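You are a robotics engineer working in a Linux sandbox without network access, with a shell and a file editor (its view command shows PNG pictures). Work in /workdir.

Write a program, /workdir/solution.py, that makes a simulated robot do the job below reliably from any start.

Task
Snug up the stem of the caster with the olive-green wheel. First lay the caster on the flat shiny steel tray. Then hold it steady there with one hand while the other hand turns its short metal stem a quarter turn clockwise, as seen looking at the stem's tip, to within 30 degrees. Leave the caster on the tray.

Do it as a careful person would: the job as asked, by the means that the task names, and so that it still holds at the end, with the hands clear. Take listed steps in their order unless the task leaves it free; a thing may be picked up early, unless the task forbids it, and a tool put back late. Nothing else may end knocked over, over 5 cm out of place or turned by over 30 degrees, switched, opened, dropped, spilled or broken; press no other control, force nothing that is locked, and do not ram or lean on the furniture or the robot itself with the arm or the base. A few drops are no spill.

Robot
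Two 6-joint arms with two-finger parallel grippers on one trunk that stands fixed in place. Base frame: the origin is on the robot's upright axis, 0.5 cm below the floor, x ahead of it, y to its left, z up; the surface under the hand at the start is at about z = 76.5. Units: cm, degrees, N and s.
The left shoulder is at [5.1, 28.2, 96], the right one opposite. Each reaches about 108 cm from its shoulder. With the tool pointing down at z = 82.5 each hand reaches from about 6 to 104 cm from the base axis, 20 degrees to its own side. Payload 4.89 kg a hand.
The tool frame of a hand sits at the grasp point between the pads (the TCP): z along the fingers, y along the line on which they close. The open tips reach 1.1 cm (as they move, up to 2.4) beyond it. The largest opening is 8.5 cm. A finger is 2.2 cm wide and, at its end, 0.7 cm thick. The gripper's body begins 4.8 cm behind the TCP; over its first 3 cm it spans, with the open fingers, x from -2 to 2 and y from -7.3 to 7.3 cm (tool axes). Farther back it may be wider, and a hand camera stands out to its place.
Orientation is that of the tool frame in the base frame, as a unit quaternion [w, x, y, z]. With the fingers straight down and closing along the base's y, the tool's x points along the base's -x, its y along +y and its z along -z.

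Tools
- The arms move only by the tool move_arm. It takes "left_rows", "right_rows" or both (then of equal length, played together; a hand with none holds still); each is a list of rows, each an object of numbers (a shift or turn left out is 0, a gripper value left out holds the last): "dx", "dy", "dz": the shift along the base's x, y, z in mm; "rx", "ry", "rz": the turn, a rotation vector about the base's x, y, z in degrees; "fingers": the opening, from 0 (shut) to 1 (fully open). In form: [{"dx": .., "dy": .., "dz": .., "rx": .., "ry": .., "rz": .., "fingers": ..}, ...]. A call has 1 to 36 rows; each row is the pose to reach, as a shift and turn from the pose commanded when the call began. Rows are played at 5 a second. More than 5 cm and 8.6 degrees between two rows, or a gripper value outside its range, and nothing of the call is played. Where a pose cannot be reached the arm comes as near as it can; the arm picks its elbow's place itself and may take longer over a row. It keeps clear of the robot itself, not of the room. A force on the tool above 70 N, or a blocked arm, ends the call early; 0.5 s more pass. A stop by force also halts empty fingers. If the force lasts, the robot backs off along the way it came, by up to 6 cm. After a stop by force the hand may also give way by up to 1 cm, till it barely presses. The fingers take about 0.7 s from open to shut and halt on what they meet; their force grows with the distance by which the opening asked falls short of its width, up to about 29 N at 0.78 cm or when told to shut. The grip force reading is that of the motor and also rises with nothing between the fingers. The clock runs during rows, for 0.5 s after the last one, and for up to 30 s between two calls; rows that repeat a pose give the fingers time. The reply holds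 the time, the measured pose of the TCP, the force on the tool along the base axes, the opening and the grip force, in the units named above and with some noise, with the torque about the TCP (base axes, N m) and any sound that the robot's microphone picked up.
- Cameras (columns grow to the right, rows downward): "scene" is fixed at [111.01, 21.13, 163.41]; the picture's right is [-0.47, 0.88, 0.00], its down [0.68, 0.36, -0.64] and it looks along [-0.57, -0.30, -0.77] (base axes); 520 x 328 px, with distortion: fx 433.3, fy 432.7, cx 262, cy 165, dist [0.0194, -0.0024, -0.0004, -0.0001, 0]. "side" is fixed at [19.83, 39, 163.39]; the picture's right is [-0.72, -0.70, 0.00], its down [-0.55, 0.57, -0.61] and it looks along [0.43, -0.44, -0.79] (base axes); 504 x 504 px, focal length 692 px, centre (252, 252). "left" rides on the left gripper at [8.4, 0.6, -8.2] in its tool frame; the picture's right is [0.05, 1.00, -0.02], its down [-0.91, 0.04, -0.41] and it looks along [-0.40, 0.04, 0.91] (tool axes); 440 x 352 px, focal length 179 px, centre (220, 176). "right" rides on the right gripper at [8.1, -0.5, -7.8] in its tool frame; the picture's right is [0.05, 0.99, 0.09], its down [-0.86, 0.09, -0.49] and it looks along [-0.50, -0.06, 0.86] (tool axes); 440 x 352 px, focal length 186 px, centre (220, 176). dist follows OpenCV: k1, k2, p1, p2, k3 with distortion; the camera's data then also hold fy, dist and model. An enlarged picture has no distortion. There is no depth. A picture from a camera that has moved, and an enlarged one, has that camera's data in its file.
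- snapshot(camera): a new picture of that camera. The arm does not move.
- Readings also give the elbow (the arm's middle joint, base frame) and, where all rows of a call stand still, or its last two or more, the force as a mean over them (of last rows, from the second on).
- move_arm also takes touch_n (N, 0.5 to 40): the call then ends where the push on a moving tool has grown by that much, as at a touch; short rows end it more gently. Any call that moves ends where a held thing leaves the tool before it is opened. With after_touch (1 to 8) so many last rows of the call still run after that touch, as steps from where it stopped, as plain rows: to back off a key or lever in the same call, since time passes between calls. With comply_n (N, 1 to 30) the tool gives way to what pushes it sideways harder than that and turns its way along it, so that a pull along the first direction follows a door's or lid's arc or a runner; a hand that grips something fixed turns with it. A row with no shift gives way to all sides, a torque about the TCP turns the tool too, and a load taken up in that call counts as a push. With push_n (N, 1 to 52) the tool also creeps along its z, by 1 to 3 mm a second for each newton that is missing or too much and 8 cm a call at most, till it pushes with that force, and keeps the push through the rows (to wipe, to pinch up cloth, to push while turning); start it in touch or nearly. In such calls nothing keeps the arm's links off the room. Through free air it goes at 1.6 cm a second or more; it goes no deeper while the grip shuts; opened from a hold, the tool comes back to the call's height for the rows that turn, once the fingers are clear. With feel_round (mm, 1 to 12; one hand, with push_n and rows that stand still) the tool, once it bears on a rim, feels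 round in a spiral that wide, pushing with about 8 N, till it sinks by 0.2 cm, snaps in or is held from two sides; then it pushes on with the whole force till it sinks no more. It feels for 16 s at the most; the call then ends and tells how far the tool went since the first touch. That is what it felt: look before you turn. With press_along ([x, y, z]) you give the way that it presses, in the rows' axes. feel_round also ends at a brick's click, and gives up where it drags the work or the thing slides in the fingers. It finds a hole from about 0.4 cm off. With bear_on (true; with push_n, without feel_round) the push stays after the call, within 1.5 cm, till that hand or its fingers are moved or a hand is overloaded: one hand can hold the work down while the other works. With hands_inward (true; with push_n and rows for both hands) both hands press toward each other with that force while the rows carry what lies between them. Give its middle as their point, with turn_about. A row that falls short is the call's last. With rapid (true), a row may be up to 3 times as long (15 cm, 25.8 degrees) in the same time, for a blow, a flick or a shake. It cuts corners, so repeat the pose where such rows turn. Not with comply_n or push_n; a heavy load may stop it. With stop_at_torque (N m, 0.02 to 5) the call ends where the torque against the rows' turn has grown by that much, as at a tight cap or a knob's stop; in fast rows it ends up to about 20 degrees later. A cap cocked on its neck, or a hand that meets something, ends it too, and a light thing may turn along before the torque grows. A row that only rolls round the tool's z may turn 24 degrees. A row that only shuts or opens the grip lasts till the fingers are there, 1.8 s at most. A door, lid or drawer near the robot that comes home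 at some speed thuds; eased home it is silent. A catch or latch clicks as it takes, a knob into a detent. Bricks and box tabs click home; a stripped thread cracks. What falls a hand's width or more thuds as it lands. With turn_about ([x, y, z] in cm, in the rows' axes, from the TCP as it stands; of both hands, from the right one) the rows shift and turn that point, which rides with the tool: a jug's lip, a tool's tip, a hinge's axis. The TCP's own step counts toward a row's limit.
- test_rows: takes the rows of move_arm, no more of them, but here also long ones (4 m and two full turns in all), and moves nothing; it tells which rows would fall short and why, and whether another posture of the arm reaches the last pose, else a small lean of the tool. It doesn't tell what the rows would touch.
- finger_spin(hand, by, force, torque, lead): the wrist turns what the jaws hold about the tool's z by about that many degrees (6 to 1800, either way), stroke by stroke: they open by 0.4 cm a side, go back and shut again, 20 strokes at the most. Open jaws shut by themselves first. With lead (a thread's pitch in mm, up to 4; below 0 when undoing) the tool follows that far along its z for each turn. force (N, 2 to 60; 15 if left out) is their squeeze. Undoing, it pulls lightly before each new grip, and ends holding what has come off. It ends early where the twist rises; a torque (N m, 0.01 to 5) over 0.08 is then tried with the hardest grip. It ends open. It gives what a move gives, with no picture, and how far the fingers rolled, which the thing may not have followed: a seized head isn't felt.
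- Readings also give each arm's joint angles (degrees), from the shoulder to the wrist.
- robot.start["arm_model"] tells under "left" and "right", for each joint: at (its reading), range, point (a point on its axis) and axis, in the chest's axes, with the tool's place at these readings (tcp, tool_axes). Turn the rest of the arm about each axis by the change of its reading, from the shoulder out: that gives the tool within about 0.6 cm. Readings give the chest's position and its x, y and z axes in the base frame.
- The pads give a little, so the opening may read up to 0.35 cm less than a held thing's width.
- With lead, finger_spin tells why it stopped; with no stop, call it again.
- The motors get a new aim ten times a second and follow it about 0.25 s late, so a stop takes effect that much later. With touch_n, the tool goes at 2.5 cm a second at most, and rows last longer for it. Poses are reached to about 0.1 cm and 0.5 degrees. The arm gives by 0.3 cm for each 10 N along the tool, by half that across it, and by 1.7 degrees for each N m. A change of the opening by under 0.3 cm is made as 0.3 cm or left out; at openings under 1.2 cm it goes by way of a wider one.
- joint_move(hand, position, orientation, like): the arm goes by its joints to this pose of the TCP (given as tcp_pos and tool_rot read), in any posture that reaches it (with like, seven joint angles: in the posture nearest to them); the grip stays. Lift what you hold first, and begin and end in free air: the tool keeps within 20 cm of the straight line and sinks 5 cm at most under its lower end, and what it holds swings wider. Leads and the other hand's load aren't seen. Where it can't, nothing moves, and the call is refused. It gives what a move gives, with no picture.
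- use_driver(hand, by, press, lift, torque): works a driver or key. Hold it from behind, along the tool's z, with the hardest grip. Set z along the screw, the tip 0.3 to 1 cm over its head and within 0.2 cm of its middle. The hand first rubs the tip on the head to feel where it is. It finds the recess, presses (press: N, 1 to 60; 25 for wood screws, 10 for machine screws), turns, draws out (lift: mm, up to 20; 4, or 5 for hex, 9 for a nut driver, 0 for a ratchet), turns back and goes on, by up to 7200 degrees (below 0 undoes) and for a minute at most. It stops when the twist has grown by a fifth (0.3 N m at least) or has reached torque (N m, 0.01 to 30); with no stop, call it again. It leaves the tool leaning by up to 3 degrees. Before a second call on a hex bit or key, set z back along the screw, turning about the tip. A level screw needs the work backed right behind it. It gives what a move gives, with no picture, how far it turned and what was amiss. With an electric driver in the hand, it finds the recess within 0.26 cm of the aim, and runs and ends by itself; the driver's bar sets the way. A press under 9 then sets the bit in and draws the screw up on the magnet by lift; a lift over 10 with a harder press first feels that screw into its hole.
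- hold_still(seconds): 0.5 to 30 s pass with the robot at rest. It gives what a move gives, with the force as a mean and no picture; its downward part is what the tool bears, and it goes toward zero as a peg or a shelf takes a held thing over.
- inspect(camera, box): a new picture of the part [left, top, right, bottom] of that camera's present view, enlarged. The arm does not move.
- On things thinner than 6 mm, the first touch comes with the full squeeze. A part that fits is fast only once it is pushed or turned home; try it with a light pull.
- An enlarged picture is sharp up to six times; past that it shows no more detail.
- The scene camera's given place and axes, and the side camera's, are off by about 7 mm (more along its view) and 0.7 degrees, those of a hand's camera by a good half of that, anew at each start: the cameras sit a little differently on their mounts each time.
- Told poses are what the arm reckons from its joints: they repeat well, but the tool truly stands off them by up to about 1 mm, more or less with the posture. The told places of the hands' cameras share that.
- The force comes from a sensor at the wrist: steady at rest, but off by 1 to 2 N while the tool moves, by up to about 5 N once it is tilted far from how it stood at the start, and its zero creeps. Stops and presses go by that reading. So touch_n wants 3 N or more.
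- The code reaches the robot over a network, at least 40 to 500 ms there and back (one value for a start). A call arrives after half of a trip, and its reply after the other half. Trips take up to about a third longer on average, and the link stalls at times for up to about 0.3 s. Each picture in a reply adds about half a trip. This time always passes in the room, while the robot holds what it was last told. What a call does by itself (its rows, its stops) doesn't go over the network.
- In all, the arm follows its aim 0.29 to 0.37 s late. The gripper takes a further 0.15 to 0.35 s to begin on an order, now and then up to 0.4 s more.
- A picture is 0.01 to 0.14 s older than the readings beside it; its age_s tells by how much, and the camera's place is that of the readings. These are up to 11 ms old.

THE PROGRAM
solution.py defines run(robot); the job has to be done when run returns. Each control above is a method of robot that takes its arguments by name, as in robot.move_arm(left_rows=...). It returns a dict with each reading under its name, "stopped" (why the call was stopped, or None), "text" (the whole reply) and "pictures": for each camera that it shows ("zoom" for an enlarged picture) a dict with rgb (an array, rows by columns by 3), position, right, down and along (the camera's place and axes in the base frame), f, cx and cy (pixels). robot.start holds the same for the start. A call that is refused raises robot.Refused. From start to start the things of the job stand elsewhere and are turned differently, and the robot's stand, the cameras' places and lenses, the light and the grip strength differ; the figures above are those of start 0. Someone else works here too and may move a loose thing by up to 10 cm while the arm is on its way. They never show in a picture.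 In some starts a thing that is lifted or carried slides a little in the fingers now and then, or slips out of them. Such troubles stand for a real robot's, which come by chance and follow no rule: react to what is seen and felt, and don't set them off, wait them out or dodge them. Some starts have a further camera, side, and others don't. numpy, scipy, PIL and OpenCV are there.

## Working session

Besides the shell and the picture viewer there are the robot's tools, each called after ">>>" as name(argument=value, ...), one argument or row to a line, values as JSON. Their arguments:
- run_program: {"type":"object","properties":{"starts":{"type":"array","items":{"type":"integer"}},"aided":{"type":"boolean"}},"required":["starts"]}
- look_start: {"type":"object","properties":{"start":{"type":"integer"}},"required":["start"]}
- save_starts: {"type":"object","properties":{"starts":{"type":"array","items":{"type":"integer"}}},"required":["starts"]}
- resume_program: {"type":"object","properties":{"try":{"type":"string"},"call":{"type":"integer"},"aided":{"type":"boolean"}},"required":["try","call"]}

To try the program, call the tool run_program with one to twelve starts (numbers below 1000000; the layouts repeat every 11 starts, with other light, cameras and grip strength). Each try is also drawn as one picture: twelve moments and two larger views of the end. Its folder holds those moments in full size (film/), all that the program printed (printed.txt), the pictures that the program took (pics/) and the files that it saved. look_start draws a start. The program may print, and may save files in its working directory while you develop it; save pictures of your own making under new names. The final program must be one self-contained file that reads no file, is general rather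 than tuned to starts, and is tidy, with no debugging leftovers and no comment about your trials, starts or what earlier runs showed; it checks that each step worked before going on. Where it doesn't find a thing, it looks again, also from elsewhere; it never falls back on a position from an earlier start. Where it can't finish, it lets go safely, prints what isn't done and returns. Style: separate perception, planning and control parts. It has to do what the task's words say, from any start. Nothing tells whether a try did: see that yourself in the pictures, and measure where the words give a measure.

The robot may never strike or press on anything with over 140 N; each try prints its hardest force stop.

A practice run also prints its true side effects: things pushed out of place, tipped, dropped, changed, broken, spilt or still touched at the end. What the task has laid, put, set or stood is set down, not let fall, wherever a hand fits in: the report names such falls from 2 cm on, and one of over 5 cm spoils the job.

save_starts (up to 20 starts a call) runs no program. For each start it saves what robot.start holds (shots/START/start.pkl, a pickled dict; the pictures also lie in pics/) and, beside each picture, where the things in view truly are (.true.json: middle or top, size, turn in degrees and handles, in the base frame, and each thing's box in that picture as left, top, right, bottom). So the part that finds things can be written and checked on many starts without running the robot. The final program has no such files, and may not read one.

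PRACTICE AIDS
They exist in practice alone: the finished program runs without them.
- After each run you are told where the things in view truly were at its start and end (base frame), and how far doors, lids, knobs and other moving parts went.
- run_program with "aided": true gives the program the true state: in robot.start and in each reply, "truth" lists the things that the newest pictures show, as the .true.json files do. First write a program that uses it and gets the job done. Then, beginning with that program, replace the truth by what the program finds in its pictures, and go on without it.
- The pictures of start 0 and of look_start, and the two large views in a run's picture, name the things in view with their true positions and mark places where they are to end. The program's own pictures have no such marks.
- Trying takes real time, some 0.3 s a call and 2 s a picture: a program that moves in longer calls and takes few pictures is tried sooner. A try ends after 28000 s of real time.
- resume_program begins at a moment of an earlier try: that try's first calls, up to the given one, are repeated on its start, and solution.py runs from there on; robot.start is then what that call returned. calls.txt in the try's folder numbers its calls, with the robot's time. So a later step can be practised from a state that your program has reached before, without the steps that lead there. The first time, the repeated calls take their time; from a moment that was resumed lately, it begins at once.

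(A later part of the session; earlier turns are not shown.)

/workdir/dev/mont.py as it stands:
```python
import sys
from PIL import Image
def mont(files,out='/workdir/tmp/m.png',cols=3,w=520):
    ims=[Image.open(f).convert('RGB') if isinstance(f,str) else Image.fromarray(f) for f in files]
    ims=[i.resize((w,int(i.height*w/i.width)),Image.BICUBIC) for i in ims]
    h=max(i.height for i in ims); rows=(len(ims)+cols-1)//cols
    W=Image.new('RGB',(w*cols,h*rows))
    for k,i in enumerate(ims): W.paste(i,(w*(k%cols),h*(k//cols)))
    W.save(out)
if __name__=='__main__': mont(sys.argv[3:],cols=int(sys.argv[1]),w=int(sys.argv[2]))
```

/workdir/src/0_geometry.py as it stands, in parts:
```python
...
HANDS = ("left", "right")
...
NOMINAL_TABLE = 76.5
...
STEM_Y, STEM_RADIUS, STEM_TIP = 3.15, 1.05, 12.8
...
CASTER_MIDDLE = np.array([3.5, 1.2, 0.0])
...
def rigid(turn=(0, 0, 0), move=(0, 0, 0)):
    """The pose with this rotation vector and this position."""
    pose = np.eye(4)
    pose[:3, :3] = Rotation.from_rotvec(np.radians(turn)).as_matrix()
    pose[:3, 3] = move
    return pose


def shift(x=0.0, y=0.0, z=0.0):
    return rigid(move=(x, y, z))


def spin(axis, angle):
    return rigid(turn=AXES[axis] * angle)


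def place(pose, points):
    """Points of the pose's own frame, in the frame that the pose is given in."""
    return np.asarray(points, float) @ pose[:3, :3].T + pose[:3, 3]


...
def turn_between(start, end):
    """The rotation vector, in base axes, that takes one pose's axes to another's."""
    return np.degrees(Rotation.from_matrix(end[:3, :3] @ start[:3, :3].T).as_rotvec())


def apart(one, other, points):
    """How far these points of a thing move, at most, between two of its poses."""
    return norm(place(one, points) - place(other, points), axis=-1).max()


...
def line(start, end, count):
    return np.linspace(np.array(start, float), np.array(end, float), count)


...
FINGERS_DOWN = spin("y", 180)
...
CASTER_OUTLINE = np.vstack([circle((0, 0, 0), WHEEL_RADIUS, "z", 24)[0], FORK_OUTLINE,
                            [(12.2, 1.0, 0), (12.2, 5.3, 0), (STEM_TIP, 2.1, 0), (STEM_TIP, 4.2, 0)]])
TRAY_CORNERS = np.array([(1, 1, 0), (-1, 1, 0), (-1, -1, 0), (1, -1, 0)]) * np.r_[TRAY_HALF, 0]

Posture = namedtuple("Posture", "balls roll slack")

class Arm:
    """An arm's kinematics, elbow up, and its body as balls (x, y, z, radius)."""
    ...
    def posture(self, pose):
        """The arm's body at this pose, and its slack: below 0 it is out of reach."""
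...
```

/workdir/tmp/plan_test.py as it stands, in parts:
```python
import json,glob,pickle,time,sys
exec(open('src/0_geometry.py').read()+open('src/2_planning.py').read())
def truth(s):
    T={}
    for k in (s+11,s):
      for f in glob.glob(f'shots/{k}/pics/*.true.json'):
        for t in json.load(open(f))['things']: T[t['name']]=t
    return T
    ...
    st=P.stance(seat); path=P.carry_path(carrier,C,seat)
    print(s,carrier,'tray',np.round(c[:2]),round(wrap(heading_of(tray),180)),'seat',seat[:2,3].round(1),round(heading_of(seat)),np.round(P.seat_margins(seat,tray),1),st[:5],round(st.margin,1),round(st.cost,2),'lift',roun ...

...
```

```bash
cd /workdir; sed -i 's/P.seat_margins/seat_margins/' tmp/plan_test.py; python3 tmp/plan_test.py
```

```text
0 left tray [ 77. -12.] 32 seat [80.2 -9.7] -172 [2.3 1.1] ('right', 10, 'left', 40, (-22, 24)) 3.6 0.12 lift 3.0 9.0
1 right tray [66. 17.] 70 seat [67.  20.3] -122 [2.  1.1] ('left', 10, 'right', 30, (-30, 32)) 3.8 0.06 lift 3.0 7.4
2 right tray [68. -4.] 26 seat [71.5 -2.6] -178 [2.3 1.1] ('left', 10, 'right', 30, (-30, 32)) 3.8 0.04 lift 3.0 4.8
3 left tray [77. -8.] 34 seat [80.3 -6. ] -170 [2.3 1.1] ('right', 10, 'left', 40, (-30, 32)) 3.5 0.1 lift 3.0 8.6
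4 right tray [ 87. -20.] -41 seat [ 90.2 -22.7] 121 [2.9 1.1] ('right', 0, 'left', 40, (-30, 32)) 4.0 0.09 lift 3.0 3.6
5 left tray [73.  2.] -38 seat [76.3 -0.5] 124 [2.9 1.1] ('right', 20, 'left', 20, (-30, 32)) 3.5 0.06 lift 3.0 3.8
6 right tray [ 81. -17.] -17 seat [ 85.  -17.7] 139 [2.3 1.1] ('right', 10, 'left', 30, (-10, 36)) 3.8 0.11 lift 3.0 5.5
7 right tray [ 81. -10.] 5 seat [84.6 -9.5] 179 [1.3 1.1] ('right', 0, 'left', 40, (-30, 32)) 1.7 0.29 lift 3.0 13.3
8 right tray [88. -0.] -84 seat [87.7  3.6] -114 [1.  1.1] ('left', 30, 'right', 10, (-34, 14)) 0.7 0.69 lift 3.0 10.4
9 right tray [ 44. -19.] 21 seat [ 40.8 -20.2] 9 [2.  1.1] ('right', 20, 'left', 20, (-10, 36)) 3.6 0.1 lift 3.0 5.2
10 left tray [73. -3.] 43 seat [75.4 -0.6] -161 [2.3 1.1] ('left', 20, 'right', 20, (-22, 24)) 3.6 0.08 lift 3.0 7.8
(-30, 32) 0 [(-12.0, 32.0, 4.2, 5.5, 44.0), (-30.0, 15.0, 2.1, 3.4, 90.0)]
(-30, 32) 20 [(-30.0, 32.0, 2.1, 4.7, 107.0), (2.0, 5.0, 2.1, 3.4, 110.0)]
(-30, 32) -30 [(-30.0, 32.0, 4.2, 5.5, 32.0), (-30.0, -15.0, 2.1, 4.1, 60.0)]
(-30, 32) 60 [(-30.0, 32.0, 2.1, 3.4, 122.0), (17.0, 32.0, 2.1, 3.4, 137.0), (32.0, 32.0, 2.1, 3.4, 137.0), (32.0, 32.0, 2.1, 3.4, 137.0)]
(-22, 24) 0 [(-12.0, 24.0, 4.2, 5.5, 36.0), (-22.0, 15.0, 2.1, 4.3, 90.0)]
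(-22, 24) 20 [(8.0, 24.0, 4.2, 5.5, 36.0), (-22.0, 24.0, 2.1, 4.3, 99.0), (-6.0, 5.0, 2.1, 3.4, 110.0)]
(-22, 24) -30 [(-22.0, 24.0, 4.2, 5.5, 16.0), (4.0, 24.0, 4.2, 5.5, 36.0), (-22.0, -15.0, 2.1, 4.3, 60.0)]
(-22, 24) 60 [(-22.0, 24.0, 2.1, 3.4, 106.0), (1.0, 24.0, 2.1, 3.4, 129.0), (24.0, 24.0, 2.1, 3.4, 129.0), (24.0, 24.0, 2.1, 3.4, 129.0)]
(-10, 36) 0 [(-10.0, 36.0, 4.2, 5.5, 46.0), (-10.0, 15.0, 2.1, 4.4, 90.0)]
(-10, 36) 20 [(8.0, 36.0, 4.2, 5.5, 48.0), (-10.0, 35.0, 2.1, 4.3, 110.0)]
(-10, 36) -30 [(36.0, 36.0, 2.1, 3.9, -39.0), (36.0, 36.0, 2.1, 3.4, -39.0), (36.0, 36.0, 2.1, 3.4, -39.0), (36.0, 36.0, 2.1, 3.4, -39.0)]
(-10, 36) 60 [(-10.0, 36.0, 2.1, 3.6, 111.0), (6.0, 36.0, 2.1, 3.4, 141.0), (36.0, 36.0, 2.1, 3.4, 141.0), (36.0, 36.0, 2.1, 3.4, 141.0)]
(-34, 14) 0 [(-12.0, 14.0, 4.2, 5.5, 26.0), (-34.0, 14.0, 2.1, 4.2, 89.0)]
(-34, 14) 20 [(-34.0, 14.0, 2.1, 4.5, 89.0), (-11.0, 10.0, 2.1, 3.4, 110.0)]
(-34, 14) -30 [(-34.0, 14.0, 4.2, 5.5, 18.0), (-34.0, -15.0, 2.1, 4.6, 60.0)]
(-34, 14) 60 [(-34.0, 14.0, 2.1, 3.4, 108.0), (3.0, 14.0, 2.1, 3.4, 119.0), (14.0, 14.0, 2.1, 3.4, 119.0), (14.0, 14.0, 2.1, 3.4, 119.0)]
```

```bash
cd /workdir; python3 - <<'E'
s=open('src/2_planning.py').read()
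s=s.replace("SWINGS = ((-30, 32), (-22, 24), (-10, 36), (-34, 14))","SWINGS = ((-30, 32), (-22, 24), (-10, 36), (-34, 14), (-40, 4), (-40, 36))")
s=s.replace('''def outward(side)''','''def swings_for(bolt, goal):
    """The swings in which a few strokes take the bolt to the goal."""
    def left_over(swing):
        angle = bolt
        for _ in range(3):
            angle = next_stroke(angle, goal, swing).bolt
        return abs(goal - angle)

    least = min(map(left_over, SWINGS))
    return [swing for swing in SWINGS if left_over(swing) <= least + 3]


def outward(side)''')
s=s.replace("def stance(self, caster):","def stance(self, caster, swings):").replace("enumerate(SWINGS)","enumerate(swings)")
s=s.replace("def seat(self, caster, tray):","def seat(self, caster, tray, swings, carriers=HANDS):").replace("""        for side in HANDS:
            pick =""","""        for side in carriers:
            pick =""").replace("self.stance(seat)","self.stance(seat, swings)")
open('src/2_planning.py','w').write(s)
E
cat > src/1_perception.py <<'E'


# =============================================================================
# Perception: what the pictures say about the table, the tray and the caster
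# =============================================================================

def camera_pose(picture):
    pose = shift(*picture["position"])
    axes = np.column_stack([picture["right"], picture["down"], picture["along"]])
    pose[:3, :3] = Rotation.from_matrix(axes).as_matrix()
    return pose


class View:
    """A picture without distortion, its camera's pose, and the part of it that the robot hides."""

    def __init__(self, picture, correction, balls):
        self.pose = camera_pose(picture) @ correction
        self.focal = np.array([picture["f"], picture.get("fy", picture["f"])])
        self.centre = np.array([picture["cx"], picture["cy"]]) - 0.5
        rgb = np.ascontiguousarray(picture["rgb"], np.uint8)
        if picture.get("dist") is not None:
            lens = np.vstack([np.c_[np.diag(self.focal), self.centre], (0, 0, 1)])
            maps = cv2.initUndistortRectifyMap(lens, np.array(picture["dist"], float), None, lens,
                                               rgb.shape[1::-1], cv2.CV_32FC1)
            rgb = cv2.remap(rgb, *maps, cv2.INTER_LINEAR, borderMode=cv2.BORDER_REPLICATE)
        self.rgb = rgb
        self.size = np.array(rgb.shape[1::-1])

    def project(self, points, pose=None):
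        seen = place(inv(self.pose if pose is None else pose), points)
        return self.centre + self.focal * seen[..., :2] / np.maximum(seen[..., 2:], 0.05)
E
cat > dev/collect.py <<'E'

import pickle
class Unfinished(Exception):
    """A step of the job could not be done."""

E
cat > src/3_body.py <<'E'


# =============================================================================
# Control: the robot's moves and readings
# =============================================================================

class Unfinished(Exception):
    """A step of the job could not be done."""


# The most that a row may shift and turn.
BRISK, STEADY, GENTLE = (4.5, 8.0), (2.5, 6.0), (0.6, 3.0)
FULL_OPENING = 8.5
ROW_KEYS = ("dx", "dy", "dz", "rx", "ry", "rz")


class Body:
    """The robot's controls in terms of poses, with its latest readings."""

    ROWS_PER_LEG = 19

    def __init__(self, robot):
        self.robot, self.reading = robot, robot.start
        chest = np.array(robot.start["chest position"])
        self.arms = {side: Arm(robot.start["arm_model"][side], chest) for side in HANDS}
        self.cameras = list(robot.start["pictures"])
        self.corrections = {camera: np.eye(4) for camera in self.cameras}
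        self.mounts = {side: inv(self.pose(side)) @ camera_pose(robot.start["pictures"][side]) for side in HANDS}

    def pose(self, side):
        pose = shift(*self.reading[side + "_tcp_pos"])
        pose[:3, :3] = Rotation.from_quat(np.roll(self.reading[side + "_tool_rot"], -1)).as_matrix()
        return pose

    def gap(self, side):
        return self.reading[side + "_finger_gap"]

    def force(self, side):
        """The force on the tool, as a mean at rest."""
        self.reading = self.robot.hold_still(seconds=0.5)
        return np.array(self.reading[side + "_wrist_force"])

    def _balls(self):
        return np.vstack([balls for side in HANDS for balls in (
            self.arms[side].posture(self.pose(side)).balls, finger_balls(self.pose(side), self.gap(side)))])

    def view(self, camera):
        picture = self.robot.snapshot(camera=camera)["pictures"][camera]
        return View(picture, self.corrections[camera], self._balls())

    def close_up(self, camera, points, border):
        """An enlarged view of these points and so many cm around them."""
        whole = View(self.robot.start["pictures"][camera], np.eye(4), np.empty((0, 4)))
        if camera in HANDS:
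            whole.pose = self.pose(camera) @ self.mounts[camera] @ self.corrections[camera]
        around = np.vstack([np.eye(3), -np.eye(3)]) * border
        pixels = np.clip(whole.project((points[:, None] + around).reshape(-1, 3)), 0, whole.size)
        half = whole.size * np.clip((np.ptp(pixels, axis=0) / whole.size).max(), 1 / 6, 1) / 2
        middle = np.clip((pixels.min(axis=0) + pixels.max(axis=0)) / 2, half, whole.size - half)
        box = [int(round(edge)) for edge in (*(middle - half), *(middle + half))]
        picture = self.robot.inspect(camera=camera, box=box)["pictures"]["zoom"]
        return View(picture, self.corrections[camera], self._balls())

    def _play(self, side, rows, **stop):
        self.reading = self.robot.move_arm(**{side + "_rows": rows}, **stop)
        return self.reading["stopped"] is None

    def follow(self, side, path, pace, **stop):
        """Move as the path does from its first pose on, easing in and out; False if stopped on the way."""
        steps = [max(norm(two[:3, 3] - one[:3, 3]) / pace[0], norm(turn_between(one, two)) / pace[1], 1e-6)
                 for one, two in zip(path, path[1:])]
        marks = np.r_[0, np.cumsum(steps)]

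        def at(mark):
            k = min(np.searchsorted(marks, mark, "right"), len(steps)) - 1
            share = (mark - marks[k]) / steps[k]
            pose = rigid(turn=share * turn_between(path[k], path[k + 1])) @ path[k]
            pose[:3, 3] = (1 - share) * path[k][:3, 3] + share * path[k + 1][:3, 3]
            return pose

        ends = np.linspace(0, marks[-1], int(np.ceil(marks[-1] / self.ROWS_PER_LEG)) + 1)
        for first, last in zip(ends, ends[1:]):
            times = np.linspace(0, 1, int(np.ceil(1.5 * (last - first))) + 2)[1:]
            start, rows = at(first), []
            for pose in map(at, first + (last - first) * times ** 2 * (3 - 2 * times)):
                change = np.r_[10 * (pose[:3, 3] - start[:3, 3]), turn_between(start, pose)]
                rows.append(dict(zip(ROW_KEYS, change.tolist())))
            if not self._play(side, rows + rows[-1:] * 2, **stop):
                return False
        return True

    def go(self, side, goal, pace=BRISK, **stop):
        """Move straight to the pose; False if the hand was stopped or fell short of it."""
        for _ in range(2):
            if not self.follow(side, glide(self.arms[side], self.pose(side), goal), pace, **stop):
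                return False
            here = self.pose(side)
            distance, angle = norm(here[:3, 3] - goal[:3, 3]), norm(turn_between(here, goal))
            if distance < 0.2 and angle < 1.0:
                break
        return distance < 0.5 and angle < 3.0

    def nudge(self, side, move, pace=GENTLE, **stop):
        here = self.pose(side)
        return self.follow(side, [here, shift(*move) @ here], pace, **stop)

    def fingers(self, side, opening):
        """Bring the fingers to this opening and give the gap that they reach."""
        share = float(np.clip(opening / FULL_OPENING, 0, 1))
        if not self._play(side, [{"fingers": share}] * 3):
            self._play(side, [{"fingers": share}] * 3)
        return self.gap(side)
E
python3 - <<'E'
s=open('/workdir/src/0_geometry.py').read()
s=s.replace('''Posture = namedtuple''','''
def finger_balls(tool, gap):
    """The fingers and their links as balls (x, y, z, radius)."""
    splay = gap / 2 - 0.55
    tip = np.sqrt(5.75 ** 2 - splay ** 2) - 3.3
    finger = np.vstack([line((x, gap / 2 + 0.4, tip - 0.4, 0.8), (x, gap / 2 + 0.9, tip - 4.5, 1.2), 7)
                        for x in (-0.7, 0.7)]
                       + [line((0, gap / 2 + 2, tip - 5, 1.9), (0, y, -8, 2.4), 4) for y in (1.3, 6)])
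    balls = np.vstack([finger, finger * (1, -1, 1, 1)])
    return np.c_[place(tool, balls[:, :3]), balls[:, 3]]


Posture = namedtuple''')
open('/workdir/src/0_geometry.py','w').write(s)
E
cat > dev/spy.py <<'E'


import pickle, time
class Spy:
    """Development only: records every reply."""
    def __init__(s, robot):
        s._r=robot; s.start=robot.start; s.Refused=robot.Refused; s.truth={}; s.log=[]; s.tag=''; s.last=robot.start; s._note('start',{},robot.start)
    def _note(s,name,k,r):
        for t in r.get('truth') or []: s.truth[t['name']]=t
        if 'left_tcp_pos' in r: s.last=r
        s.log.append(dict(name=name,tag=s.tag,args={a:b for a,b in k.items() if 'rows' not in a},side=[a[:-5] for a in k if 'rows' in a],
            reading={a:b for a,b in s.last.items() if a not in('pictures','truth')},pictures=r.get('pictures'),truth=dict(s.truth),fresh=[t['name'] for t in r.get('truth') or []]))
        return r
    def __getattr__(s,name):
        return lambda **k: s._note(name,k,getattr(s._r,name)(**k))
    def dump(s): pickle.dump(s.log,open('log.pkl','wb'))
def true_caster(T):
    W=np.array(T['caster wheel']['centre']); S=np.array(T['caster stem']['centre'])
    d=S-W
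    return shift(*W)@spin('z',np.degrees(np.arctan2(d[1],d[0])-np.arctan2(3.15,10.05)))
def true_tray(T):
    t=T.get('steel tray inside')
    return shift(*t['top'])@shift(z=-.2)@spin('z',t['yaw']+90)
E
cat > dev/collect.py <<'E'

def run(robot):
    spy=Spy(robot)
    try: work(spy)
    finally: spy.dump()
def work(spy):
    b=Body(spy); T=spy.truth
    def show(tag,h):
        r=b.reading; c=T['swivel caster']
        print(tag,h,r['t'],'F',r[h+'_wrist_force'],'gap',r[h+'_finger_gap'],'stem',T['caster stem']['now'],c['centre'],c['yaw'],c['tilt'],(r['stopped'] or '')[:70])
    def go(h,p,*a,**k):
        if not b.go(h,p,*a,**k): print('SHORT',spy.tag,(b.pose(h)[:3,3]-p[:3,3]).round(1),b.reading['stopped'])
    spy.tag='survey'
    for h in HANDS: go(h,shift(50,30*outward(h),NOMINAL_TABLE+36)@FINGERS_DOWN)
    for h in HANDS:
        for dx,dy in ((0,0),(6,0),(0,6)):
            go(h,shift(50+dx,(30+dy)*outward(h),NOMINAL_TABLE+36)@FINGERS_DOWN); b.view(h)
    spy.tag='park'
    for h in HANDS: go(h,parked(h,NOMINAL_TABLE))
    for c in b.cameras: b.view(c)
    C=true_caster(T); table=C[2,3]-3
    pts=[]
    for n,t in T.items():
        if 'size' in t and 'centre' in t and 'caster' not in n and 'tray' not in n:
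            g=np.array([(x,y,0) for x in np.linspace(-.5,.5,50) for y in np.linspace(-.5,.5,50)])*t['size']
            pts.append(place(shift(*t['centre'][:2],table+t['size'][2]+(1.5 if 'slide' in n else 0))@spin('z',t['yaw']),g))
    P=Planner(b.arms,table,np.vstack(pts))
    def look(h):
        b.view(h); C=true_caster(T); b.close_up(h,place(C,CASTER_OUTLINE),2.5); return true_caster(T)
    for h in HANDS:
        spy.tag='calib'
        for roll,slant in ((-80,0),(0,45),(80,0)):
            go(h,P.viewpoint(h,b.mounts[h],place(C,CASTER_MIDDLE),26,roll,slant)); C=look(h)
        spy.tag='tray'
        vp=P.viewpoint(h,b.mounts[h],true_tray(T)[:3,3],38,0,15)
        if vp is not None: go(h,vp); b.view(h); b.close_up(h,place(true_tray(T),TRAY_CORNERS),3)
        go(h,parked(h,table))
    tray=true_tray(T); sw=swings_for(0,90)
    h,seat=P.seat(C,tray,sw)
    spy.tag='hover'
    for i in range(3):
        go(h,shift(z=HOVER+5)@carry_grip(C)); go(h,shift(z=HOVER)@carry_grip(C)); C2=look(h); d=apart(C,C2,CASTER_OUTLINE); C=C2
        if d<.4: break
    go(h,carry_grip(C),GENTLE,touch_n=6); b.fingers(h,0); show('grip',h)
    spy.tag='held'; b.view(h)
    path=P.carry_path(h,C,seat)
    b.nudge(h,(0,0,path[0][2,3]-C[2,3]+.3)); b.force(h); b.view(h); show('lift',h)
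    ok=b.follow(h,[carry_grip(p) for p in path],STEADY); b.view(h); show('carried',h)
    spy.tag='watch'; b.view(other_hand(h)); b.close_up(other_hand(h),place(tray,TRAY_CORNERS),10); b.close_up('scene',place(tray,TRAY_CORNERS),10)
    b.nudge(h,(0,0,seat[2,3]-path[-1][2,3]-.8),touch_n=9); b.force(h); show('down',h)
    b.fingers(h,7.5); b.nudge(h,(0,0,HOVER),STEADY); b.fingers(h,8.5)
    spy.tag='laid'; look(h)
    go(h,P.viewpoint(h,b.mounts[h],place(seat,CASTER_MIDDLE),26,b.arms[h].roll(b.pose(h)),0)); C=look(h); show('laid',h)
    st=P.stance(C,sw); print(h,st,np.round(seat_margins(C,true_tray(T)),1))
    if h!=st.holder: go(h,parked(h,table))
    h=st.holder; g=hold_grip(C,st.hold_lean)
    spy.tag='hold'
    go(h,shift(z=HOVER)@g); b.fingers(h,5.5); look(h)
    go(h,shift(z=1)@g,GENTLE,touch_n=4); b.nudge(h,(0,0,-1.6),(.25,3),touch_n=3); print('touch',(b.pose(h)[2,3]-g[2,3]).round(2))
    b.fingers(h,0); b.force(h); b.view(h); show('hold',h)
    t=st.turner; bolt=-T['caster stem']['now']; spy.tag='stem'
    def stemlook():
        b.close_up(t,place(true_caster(T),[(9,STEM_Y,0),(12,STEM_Y,0)]),4); return true_caster(T)
    go(t,stem_grip(C,st.turn_lean,0,HOVER+8)); go(t,stem_grip(C,st.turn_lean,0,HOVER)); b.view(t); C=stemlook()
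    for i in range(3):
        if abs(bolt-90)<6: break
        k=next_stroke(bolt,90,st.swing)
        go(t,stem_grip(C,st.turn_lean,k.start,4)); b.fingers(t,k.opening)
        go(t,stem_grip(C,st.turn_lean,k.start),GENTLE,touch_n=5); b.fingers(t,0); show(' g',t)
        b.follow(t,[stem_grip(C,st.turn_lean,a) for a in np.linspace(k.start,k.end,20)],GENTLE); show(' a',t)
        b.fingers(t,b.gap(t)+.9); go(t,stem_grip(C,st.turn_lean,k.end,4),STEADY); go(t,stem_grip(C,st.turn_lean,0,HOVER)); b.fingers(t,7); C=stemlook(); bolt=-T['caster stem']['now']
    go(t,stem_grip(C,st.turn_lean,0,HOVER+8)); go(t,parked(t,table))
    b.fingers(h,5.5); b.nudge(h,(0,0,HOVER),STEADY); spy.tag='end'; look(h); go(h,parked(h,table)); show('end',h)
E
cat src/0_geometry.py src/1_perception.py src/2_planning.py src/3_body.py dev/spy.py dev/collect.py > solution.py; python3 -c "import solution"
```

```text
(no output)
```

>>> run_program(
  starts=[11,19],
  aided=true,
)

```text
start 11: the program ran to its end; ended at 273 s after 118 calls; force stops 0; side effects: none; picture: runs/007_start11/film.png
truly, at the start (base frame, cm): swivel caster middle [52.6, 5.4, 78.8], turned 1.0 degrees; steel tray inside top [76.9, -11.7, 76.0], turned 122.0 degrees; caster stem middle [51.8, 11.8, 78.8], turned to 0.0 degrees (shut 0.0, open 360.0); caster wheel middle [55.1, 1.8, 78.8], turned to -0.0 degrees (shut 0.0, open 360.0); microfibre cloth middle [48.2, 48.2, 76.1], its own corners [[38.1, 59.2, 76.1], [37.1, 38.8, 76.1], [57.6, 37.6, 76.1], [58.7, 58.0, 76.2]], 100% lying open; agitator cap bag middle [50.4, -31.0, 76.4], turned -85.0 degrees; sale box middle [78.5, 47.4, 81.8], turned -103.0 degrees; agitator cap bag middle [55.4, -41.0, 76.3], turned -94.0 degrees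; fifty cent push bar middle [74.5, -33.3, 77.7], slid to -0.0 (shut 0.0, open 5.8); steel tray middle [76.9, -11.7, 76.4], turned 122.0 degrees; fifty cent coin slide middle [78.3, -33.7, 79.0], turned -96.0 degrees
truly, at the end (base frame, cm): swivel caster middle [77.1, -12.7, 79.0], turned 100.0 degrees; steel tray inside top [77.0, -11.7, 76.0], turned 122.0 degrees; caster stem middle [70.9, -14.6, 79.0], turned to -91.1 degrees (shut 0.0, open 360.0); agitator cap bag middle [50.4, -31.0, 76.4], turned -85.0 degrees; steel tray middle [77.0, -11.7, 76.4], turned 122.0 degrees; caster wheel middle [80.2, -9.6, 79.0], turned to 17.7 degrees (shut 0.0, open 360.0); fifty cent push bar middle [74.5, -33.3, 77.7], slid to -0.0 (shut 0.0, open 5.8); fifty cent coin slide middle [78.3, -33.7, 79.0], turned -96.0 degrees; agitator cap bag middle [55.4, -41.0, 76.3], turned -94.0 degrees; seventy-five cent push bar middle [73.7, -43.9, 77.7], slid to -0.0 (shut 0.0, open 5.8); seventy-five cent coin slide middle [77.6, -44.1, 79.0], turned -93.0 degrees; agitator cap bag middle [50.3, -50.4, 76.7], turned -105.0 degrees; clutch spring bag middle [67.8, -57.3, 76.8], turned -94.0 degrees
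truly, parts that move: caster stem turns from 0 (shut) to 360 (open) degrees: 0 at the start, -91.1 to 0.6 on the way, -91.1 at the end; caster wheel turns from 0 (shut) to 360 (open) degrees: -0 at the start, -0 to 21.6 on the way, 17.7 at the end; fifty cent push bar slides from 0 (shut) to 58 (open) mm: -0 at the start, -0 to -0 on the way, -0 at the end; seventy-five cent push bar slides from 0 (shut) to 58 (open) mm: -0 at the start, -0 to -0 on the way, -0 at the end; pump pulley turns from 0 (shut) to 360 (open) degrees: 0 at the start, 0 to 0 on the way, 0 at the end
grip left 117.0 F [-1.0, 2.5, -0.4] gap 5.5 stem 0.0 [52.6, 5.4, 78.8] 0.0 0 
lift left 122.4 F [-0.2, -0.1, -9.0] gap 5.5 stem -0.0 [52.6, 5.3, 81.9] 0.0 2 
carried left 141.1 F [-0.2, -0.2, -9.2] gap 5.5 stem 0.0 [76.9, -12.6, 81.9] 97.0 2 
down left 147.7 F [-0.2, 0.3, -6.2] gap 5.5 stem 0.0 [77.0, -12.6, 79.2] 97.0 2 
laid left 157.6 F [1.0, -0.3, -0.1] gap 8.51 stem -0.1 [76.9, -12.6, 79.0] 98.0 0 
left Stance(holder='right', hold_lean=10, turner='left', turn_lean=40, swing=(-22, 24), margin=np.float64(3.6111025509279777), cost=np.float64(0.11882803653263693)) [2.3 1.1]
touch 0.04
hold right 189.7 F [-1.3, 1.5, 6.0] gap 3.49 stem -0.1 [77.1, -12.7, 79.0] 100.0 0 
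SHORT stem [-2.1  8.2  2.9] None
 g left 212.2 F [1.9, -0.6, 0.1] gap 4.35 stem 0.6 [77.1, -12.7, 79.0] 101.0 0 
 a left 217.5 F [1.9, 2.8, 0.3] gap 4.32 stem -34.5 [77.1, -12.7, 79.0] 101.0 0 
 g left 237.5 F [0.0, -1.3, 1.5] gap 1.98 stem -54.1 [77.1, -12.7, 79.0] 101.0 0 
 a left 242.9 F [-1.3, -1.0, 1.9] gap 1.98 stem -91.0 [77.1, -12.7, 79.0] 100.0 0 
SHORT stem [ 15.5 -58.8 -20.9] None
end right 272.8 F [0.3, 0.2, -0.2] gap 5.5 stem -91.1 [77.1, -12.7, 79.0] 100.0 0

start 19: the program ran to its end; ended at 241 s after 113 calls; force stops 0; side effects: none; picture: runs/007_start19/film.png
truly, at the start (base frame, cm): swivel caster middle [50.1, 7.0, 79.7], turned 16.0 degrees; steel tray inside top [88.1, -0.1, 76.9], turned 6.0 degrees; caster stem middle [47.6, 13.0, 79.7], turned to 0.0 degrees (shut 0.0, open 360.0); agitator cap bag middle [55.5, -26.6, 77.2], turned -86.0 degrees; caster wheel middle [53.4, 4.3, 79.7], turned to -0.0 degrees (shut 0.0, open 360.0); fifty cent push bar middle [80.3, -22.5, 78.6], slid to -0.0 (shut 0.0, open 5.8); sale box middle [68.4, 54.2, 82.7], turned -83.0 degrees; agitator cap bag middle [58.5, -37.2, 77.2], turned -85.0 degrees; fifty cent coin slide middle [84.1, -22.7, 79.9], turned -94.0 degrees; seventy-five cent push bar middle [77.1, -36.9, 78.6], slid to -0.0 (shut 0.0, open 5.8); seventy-five cent coin slide middle [80.9, -36.5, 79.9], turned -84.0 degrees; agitator cap bag middle [59.6, -43.7, 77.6], turned -85.0 degrees; microfibre cloth middle [36.4, 49.5, 77.0], its own corners [[24.6, 58.7, 77.0], [27.0, 38.4, 77.0], [47.5, 40.7, 77.0], [45.1, 61.0, 77.1]], 100% lying open; steel tray middle [88.1, -0.1, 77.2], turned 6.0 degrees
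truly, at the end (base frame, cm): swivel caster middle [88.6, -0.8, 79.9], turned 155.0 degrees; steel tray inside top [88.1, -0.1, 76.9], turned 6.0 degrees; caster stem middle [86.6, -7.0, 79.9], turned to -89.9 degrees (shut 0.0, open 360.0); microfibre cloth middle [36.4, 49.5, 77.0], its own corners [[24.6, 58.7, 77.0], [27.0, 38.4, 77.0], [47.5, 40.7, 77.0], [45.1, 61.0, 77.1]], 100% lying open; agitator cap bag middle [58.5, -37.2, 77.2], turned -85.0 degrees; agitator cap bag middle [59.6, -43.7, 77.6], turned -85.0 degrees; agitator cap bag middle [55.5, -26.6, 77.2], turned -86.0 degrees; sale box middle [68.4, 54.2, 82.7], turned -83.0 degrees
truly, parts that move: caster stem turns from 0 (shut) to 360 (open) degrees: 0 at the start, -89.9 to 0 on the way, -89.9 at the end; caster wheel turns from 0 (shut) to 360 (open) degrees: -0 at the start, -0 to 4.8 on the way, 4.5 at the end; fifty cent push bar slides from 0 (shut) to 58 (open) mm: -0 at the start, -0 to -0 on the way, -0 at the end; seventy-five cent push bar slides from 0 (shut) to 58 (open) mm: -0 at the start, -0 to -0 on the way, -0 at the end; pump pulley turns from 0 (shut) to 360 (open) degrees: 0 at the start, 0 to 0 on the way, 0 at the end
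grip right 109.0 F [0.4, 0.5, 0.2] gap 5.52 stem -0.0 [50.1, 7.0, 79.7] 16.0 0 
lift right 113.9 F [0.6, 0.4, -8.1] gap 5.52 stem -0.0 [50.1, 7.0, 83.0] 16.0 1 
carried right 128.2 F [-0.4, 1.0, -8.2] gap 5.52 stem -0.0 [88.4, -0.7, 82.4] 156.0 8 
down right 132.9 F [0.6, 0.4, -8.2] gap 5.52 stem -0.0 [88.4, -0.7, 80.4] 157.0 7 
laid right 141.7 F [0.0, 0.1, -0.7] gap 8.51 stem -1.5 [88.3, -0.8, 79.9] 154.0 0 
right Stance(holder='left', hold_lean=30, turner='right', turn_lean=10, swing=(-34, 14), margin=np.float64(0.6000000000000001), cost=np.float64(0.7572916094692522)) [0.7 1. ]
touch 0.01
hold left 168.5 F [-0.9, 0.2, 6.6] gap 3.32 stem -1.5 [88.5, -0.8, 79.9] 154.0 0 
 g right 186.3 F [-2.2, -0.6, 0.7] gap 4.31 stem -1.1 [88.6, -0.8, 79.9] 154.0 0 
 a right 190.1 F [-1.0, -0.3, 0.0] gap 4.31 stem -25.0 [88.6, -0.8, 79.9] 154.0 0 
 g right 208.3 F [-2.0, -0.4, 1.4] gap 2.0 stem -42.2 [88.6, -0.8, 79.9] 155.0 0 
 a right 214.5 F [1.0, 0.1, 1.9] gap 2.0 stem -89.9 [88.6, -0.8, 79.9] 155.0 0 
end left 241.1 F [-0.7, -0.9, -0.6] gap 5.52 stem -89.9 [88.6, -0.8, 79.9] 155.0 0
```

```bash
cd /workdir; cat > dev/showlog.py <<'E'
import pickle,sys
L=pickle.load(open(sys.argv[1]+'/log.pkl','rb'))
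a=int(sys.argv[2]) if len(sys.argv)>2 else 0; b=int(sys.argv[3]) if len(sys.argv)>3 else 999
for i,e in enumerate(L):
    if not a<=i<=b: continue
    r=e['reading']
    if e['side']:
        h=e['side'][0]; print(i,e['tag'],h,r['t'],r[h+'_tcp_pos'],r[h+'_joint angles'],'F',r[h+'_wrist_force'],r[h+'_finger_gap'],(r['stopped'] or '')[:90])
    else: print(i,e['tag'],e['name'],e['args'])
E
python3 dev/showlog.py runs/007_start11 72; python3 -c "
import pickle
L=pickle.load(open('runs/007_start11/log.pkl','rb'))
print(L[111]['reading']['text']); print(L[112]['reading']['text'])"
```

```text
72 laid snapshot {'camera': 'left'}
73 laid inspect {'camera': 'left', 'box': [91, 37, 340, 236]}
74 laid left 165.7 [44.04, 42.03, 111.74] [-20.8, -18.9, 0.0, 109.3, 90.6, 89.8, -60.7] F [0.4, -1.2, -0.9] 8.51 
75 hold right 170.9 [62.04, -25.56, 99.46] [4.3, 16.2, 0.0, 92.3, 104.0, 92.8, 57.0] F [-0.7, -0.2, 0.1] 8.51 
76 hold right 176.1 [77.9, -11.23, 88.61] [14.4, 51.0, 0.0, 51.8, 93.6, 93.4, 159.5] F [-0.3, -0.5, 0.9] 8.51 
77 hold right 178.0 [77.9, -11.23, 88.61] [14.4, 51.0, 0.0, 51.8, 93.6, 93.4, 159.5] F [-0.5, -0.5, 0.5] 5.5 
78 hold snapshot {'camera': 'right'}
79 hold inspect {'camera': 'right', 'box': [52, 22, 362, 270]}
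80 hold right 183.4 [77.94, -11.24, 83.74] [14.3, 53.6, 0.0, 54.2, 98.0, 93.3, 160.0] F [-0.3, 0.0, 0.7] 5.5 
81 hold right 186.1 [77.92, -11.23, 82.7] [14.3, 54.1, 0.0, 54.8, 99.2, 93.3, 160.0] F [-0.1, 0.1, 2.0] 5.5 stopped in row 9 (right hand): the force on the tool changed by as much as was asked; the 
82 hold right 188.3 [77.94, -11.18, 83.0] [14.4, 54.0, 0.0, 54.7, 99.0, 93.3, 159.8] F [-1.2, 1.5, 6.3] 3.49 
83 hold hold_still {'seconds': 0.5}
84 hold snapshot {'camera': 'right'}
85 stem left 195.7 [56.94, -7.4, 93.98] [41.8, 29.9, 0.0, 96.1, 150.1, 115.7, 31.8] F [1.5, 0.2, -0.3] 8.51 
86 stem left 196.9 [57.02, -7.61, 93.9] [41.8, 30.2, 0.0, 95.8, 149.9, 115.7, 31.8] F [1.5, -0.1, -0.3] 8.51 
87 stem left 199.4 [64.22, -15.08, 84.77] [43.5, 49.9, 0.0, 79.1, 156.5, 120.0, 44.3] F [2.2, -0.3, -0.3] 8.51 
88 stem snapshot {'camera': 'left'}
89 stem inspect {'camera': 'left', 'box': [167, 147, 287, 243]}
90 stem left 202.9 [65.67, -14.85, 83.26] [41.5, 51.3, 0.0, 81.8, 167.4, 115.2, 48.7] F [1.6, -0.1, 0.2] 8.51 
91 stem left 205.0 [65.65, -14.85, 83.28] [41.5, 51.3, 0.0, 81.8, 167.4, 115.2, 48.7] F [1.7, -0.5, 0.1] 5.5 
92 stem left 209.7 [68.19, -14.9, 80.14] [40.1, 55.9, 0.0, 77.8, 167.9, 114.1, 47.7] F [1.2, -0.8, 0.1] 5.5 
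93 stem left 212.2 [68.16, -14.87, 80.16] [40.1, 55.9, 0.0, 77.8, 167.9, 114.2, 47.8] F [1.9, -0.6, 0.1] 4.35 
94 stem left 217.5 [68.34, -15.62, 80.09] [45.3, 64.2, 0.0, 54.3, 125.7, 135.0, 44.8] F [1.9, 2.8, 0.3] 4.32 
95 stem left 219.5 [68.33, -15.62, 80.11] [45.3, 64.2, 0.0, 54.3, 125.7, 135.0, 44.8] F [1.9, 0.3, 0.1] 5.28 
96 stem left 221.7 [66.13, -17.36, 82.91] [47.2, 61.9, 0.0, 54.2, 122.1, 135.3, 46.7] F [2.1, 0.2, -0.6] 5.28 
97 stem left 224.3 [64.52, -15.89, 84.83] [44.3, 51.3, 0.0, 75.9, 153.0, 122.0, 48.0] F [2.3, -0.2, -0.1] 5.28 
98 stem left 226.2 [64.5, -15.89, 84.84] [44.3, 51.2, 0.0, 75.9, 152.9, 122.1, 48.0] F [2.1, -0.4, 0.2] 7.07 
99 stem inspect {'camera': 'left', 'box': [174, 146, 295, 242]}
100 stem left 229.4 [65.62, -13.97, 82.98] [39.0, 50.6, 0.0, 87.9, 179.8, 107.7, 51.1] F [2.3, -0.9, 0.3] 7.07 
101 stem left 231.5 [65.61, -13.98, 83.0] [39.0, 50.5, 0.0, 87.9, 179.8, 107.8, 51.1] F [2.2, -1.1, 0.1] 4.35 
102 stem left 235.2 [68.29, -14.59, 80.12] [38.0, 55.7, 0.0, 83.0, 180.8, 107.1, 50.2] F [1.6, -0.6, -0.8] 4.35 
103 stem left 237.5 [68.24, -14.63, 80.2] [38.0, 55.6, 0.0, 83.1, 180.9, 107.2, 50.3] F [0.0, -1.3, 1.5] 1.98 
104 stem left 242.9 [68.38, -15.37, 80.25] [44.0, 60.8, 0.0, 62.4, 139.5, 129.7, 43.2] F [-1.3, -1.0, 1.9] 1.98 
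105 stem left 244.9 [68.47, -15.33, 80.17] [43.9, 60.9, 0.0, 62.3, 139.6, 129.7, 43.1] F [2.4, 0.2, -0.2] 2.94 
106 stem left 247.0 [66.03, -16.65, 83.09] [45.8, 57.9, 0.0, 62.7, 134.5, 130.3, 46.0] F [2.0, -0.5, -0.5] 2.94 
107 stem left 249.2 [64.65, -15.81, 84.84] [44.1, 51.2, 0.0, 75.9, 153.0, 121.7, 47.4] F [2.2, -0.3, -0.1] 2.94 
108 stem left 251.3 [64.63, -15.81, 84.84] [44.1, 51.2, 0.0, 76.0, 153.0, 121.8, 47.5] F [2.1, -0.8, -0.3] 7.01 
109 stem inspect {'camera': 'left', 'box': [174, 146, 294, 242]}
110 stem left 254.1 [59.56, -16.76, 90.93] [47.5, 43.6, 0.0, 79.1, 146.1, 123.0, 51.7] F [2.5, -0.5, -0.9] 7.01 
111 stem left 255.2 [59.55, -16.76, 90.95] [47.5, 43.6, 0.0, 79.1, 146.1, 123.0, 51.7] F [2.6, -0.6, -0.5] 7.01 
112 stem left 256.4 [59.55, -16.76, 90.94] [47.5, 43.6, 0.0, 79.1, 146.1, 123.0, 51.7] F [2.4, -0.2, -0.8] 7.01 
113 stem right 258.9 [78.02, -11.16, 82.99] [14.4, 54.0, 0.0, 54.5, 99.1, 93.5, 159.9] F [-0.3, 0.2, 0.7] 5.5 
114 stem right 261.2 [77.9, -11.16, 88.75] [14.4, 51.3, 0.0, 51.1, 92.8, 93.5, 159.9] F [0.0, -0.2, 0.1] 5.5 
115 end snapshot {'camera': 'right'}
116 end inspect {'camera': 'right', 'box': [52, 19, 363, 268]}
117 end right 267.6 [62.13, -25.62, 99.41] [4.2, 16.4, 0.0, 92.2, 104.0, 92.9, 57.0] F [0.1, 0.4, 0.2] 5.5 
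118 end right 272.8 [44.01, -42.06, 111.72] [-20.9, -18.9, 0.0, 109.3, 90.6, 89.7, -60.9] F [0.3, 0.2, -0.2] 5.5 
t: 255.2
left_tcp_pos: [59.55, -16.76, 90.95]
left_tool_rot: [0.338, -0.092, 0.936, 0.032]
left_wrist_force: [2.6, -0.6, -0.5]
left_torque: [0.09, 0.33, 0.12]
left_finger_gap: 7.01
left_finger_force: 0.0
left_joint angles: [47.5, 43.6, 0.0, 79.1, 146.1, 123.0, 51.7]
left_elbow: [25.3, 19.89, 126.78]
left hand out of reach, approached as far as the arm can: row 1 (row 1: the arm would meet the other arm; short by 0.3 cm and 1.0 degrees)
right_tcp_pos: [78.02, -11.16, 82.99]
right_tool_rot: [0.026, 0.951, 0.298, -0.084]
right_wrist_force: [0.5, 0.3, 6.3]
right_torque: [-0.04, -0.03, -0.01]
right_finger_gap: 3.49
right_finger_force: 43.0
right_joint angles: [14.4, 54.0, 0.0, 54.6, 99.1, 93.5, 159.9]
right_elbow: [39.1, -32.8, 121.0]
left joints allow a turn about the tool's z of: [220.0, -120.0]
chest position: [-0.04, 0.01, 95.99]
chest axes: [[1.0, 0.0, 0.0001], [0.0, 1.0, 0.0], [-0.0001, 0.0, 1.0]]
t: 256.4
left_tcp_pos: [59.55, -16.76, 90.94]
left_tool_rot: [0.338, -0.092, 0.936, 0.032]
left_wrist_force: [2.4, -0.2, -0.8]
left_torque: [0.07, 0.29, 0.09]
left_finger_gap: 7.01
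left_finger_force: 0.1
left_joint angles: [47.5, 43.6, 0.0, 79.1, 146.1, 123.0, 51.7]
left_elbow: [25.3, 19.89, 126.78]
left hand out of reach, approached as far as the arm can: row 1 (row 1: the arm would meet the other arm; short by 0.4 cm and 1.0 degrees)
right_tcp_pos: [78.02, -11.16, 82.99]
right_tool_rot: [0.026, 0.951, 0.298, -0.084]
right_wrist_force: [0.5, 0.4, 6.3]
right_torque: [-0.06, -0.02, -0.01]
right_finger_gap: 3.49
right_finger_force: 43.3
right_joint angles: [14.4, 54.0, 0.0, 54.5, 99.1, 93.5, 159.9]
right_elbow: [39.1, -32.8, 121.0]
left joints allow a turn about the tool's z of: [220.0, -120.0]
chest position: [-0.04, 0.01, 95.99]
chest axes: [[1.0, 0.0, 0.0001], [0.0, 1.0, 0.0], [-0.0001, 0.0, 1.0]]
```

View /workdir/runs/007_start11/film.png

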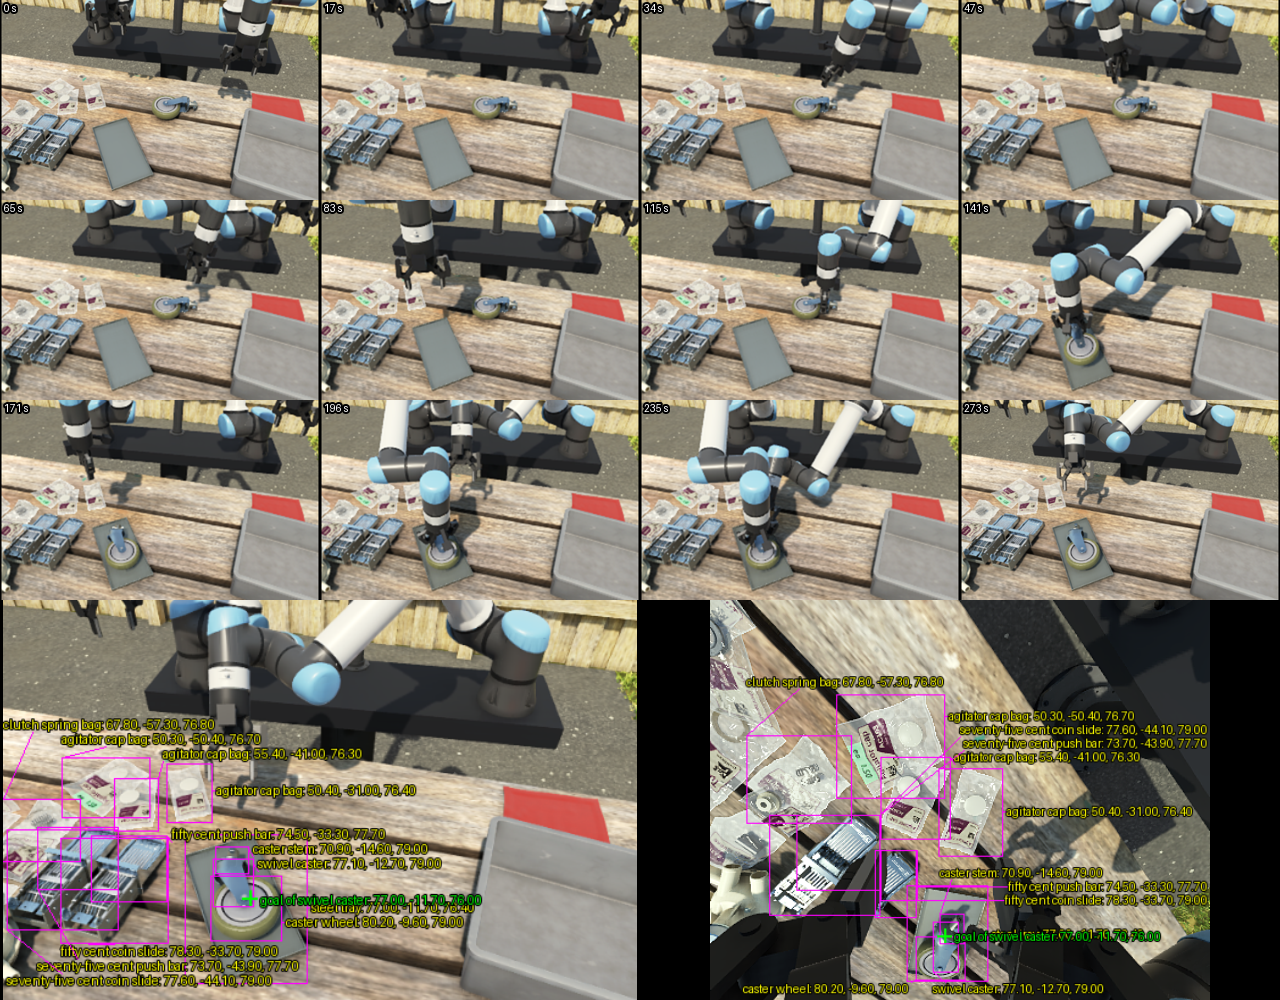

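```bash
cd /workdir; cat > dev/lib.py <<'E'
import pickle,glob,sys,os,time,json
sys.path.insert(0,'/workdir/dev')
from mont import mont
exec(compile(''.join(open(f).read() for f in sorted(glob.glob('/workdir/src/*.py'))+['/workdir/dev/spy.py']),'/workdir/tmp/all.py','exec'))
open('/workdir/tmp/all.py','w').write(''.join(open(f).read() for f in sorted(glob.glob('/workdir/src/*.py'))+['/workdir/dev/spy.py']))
class Replay:
    def __init__(s,run):
        s.L=pickle.load(open(run+'/log.pkl','rb'))
        s.start=dict(s.L[0]['reading'],pictures=s.L[0]['pictures'])
        s.body=Body(s)
    def at(s,i):
        s.body.reading=s.L[i]['reading']; return s.body
    def cam(s,i): return s.L[i]['args']['camera']
    def view(s,i,cam=None):
        e=s.L[i]; b=s.at(i); cam=cam or s.cam(i)
        return View(e['pictures'].get('zoom') or e['pictures'][cam],b.corrections[cam],b._balls())
    def find(s,tag=None,name=None,cam=None):
        return [i for i,e in enumerate(s.L) if i and e['pictures'] and tag in (None,e['tag']) and name in (None,e['name']) and cam in (None,e['args'].get('camera'))]
E
cat > tmp/g.py <<'E'
exec(open('dev/lib.py').read())
R=Replay('runs/007_start11')
for i in (85,86,87,94,96,97,110,111):
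    b=R.at(i); A,B=[b.arms[h].posture(b.pose(h)) for h in HANDS]
    d=norm(A.balls[:,None,:3]-B.balls[None,:,:3],axis=-1)-A.balls[:,None,3]-B.balls[None,:,3]
    print(i,d.min().round(2),np.unravel_index(d.argmin(),d.shape),round(A.roll,1),round(B.roll,1),b.reading['left_elbow'],A.balls[31].round(1))
E
python3 tmp/g.py
```

```text
85 3.06 (np.int64(4), np.int64(34)) -31.7 159.9 [21.3, 27.38, 132.89] [ 21.3  27.4 132.8   4.3]
86 2.97 (np.int64(4), np.int64(34)) -31.8 159.9 [21.41, 27.18, 132.72] [ 21.4  27.2 132.7   4.3]
87 8.84 (np.int64(4), np.int64(27)) -44.3 159.9 [29.09, 19.09, 123.39] [ 29.1  19.1 123.4   4.3]
94 8.26 (np.int64(4), np.int64(26)) -44.7 159.7 [32.4, 14.29, 114.51] [ 32.4  14.3 114.5   4.3]
96 6.38 (np.int64(4), np.int64(27)) -46.8 159.8 [31.01, 14.01, 116.01] [ 30.9  14.  116.    4.3]
97 7.65 (np.int64(4), np.int64(27)) -48.0 159.8 [29.2, 18.4, 122.6] [ 29.2  18.4 122.6   4.3]
110 1.84 (np.int64(4), np.int64(34)) -51.7 159.9 [25.3, 19.89, 126.78] [ 25.3  19.9 126.8   4.3]
111 1.82 (np.int64(4), np.int64(34)) -51.7 159.9 [25.3, 19.89, 126.78] [ 25.2  19.9 126.8   4.3]
```

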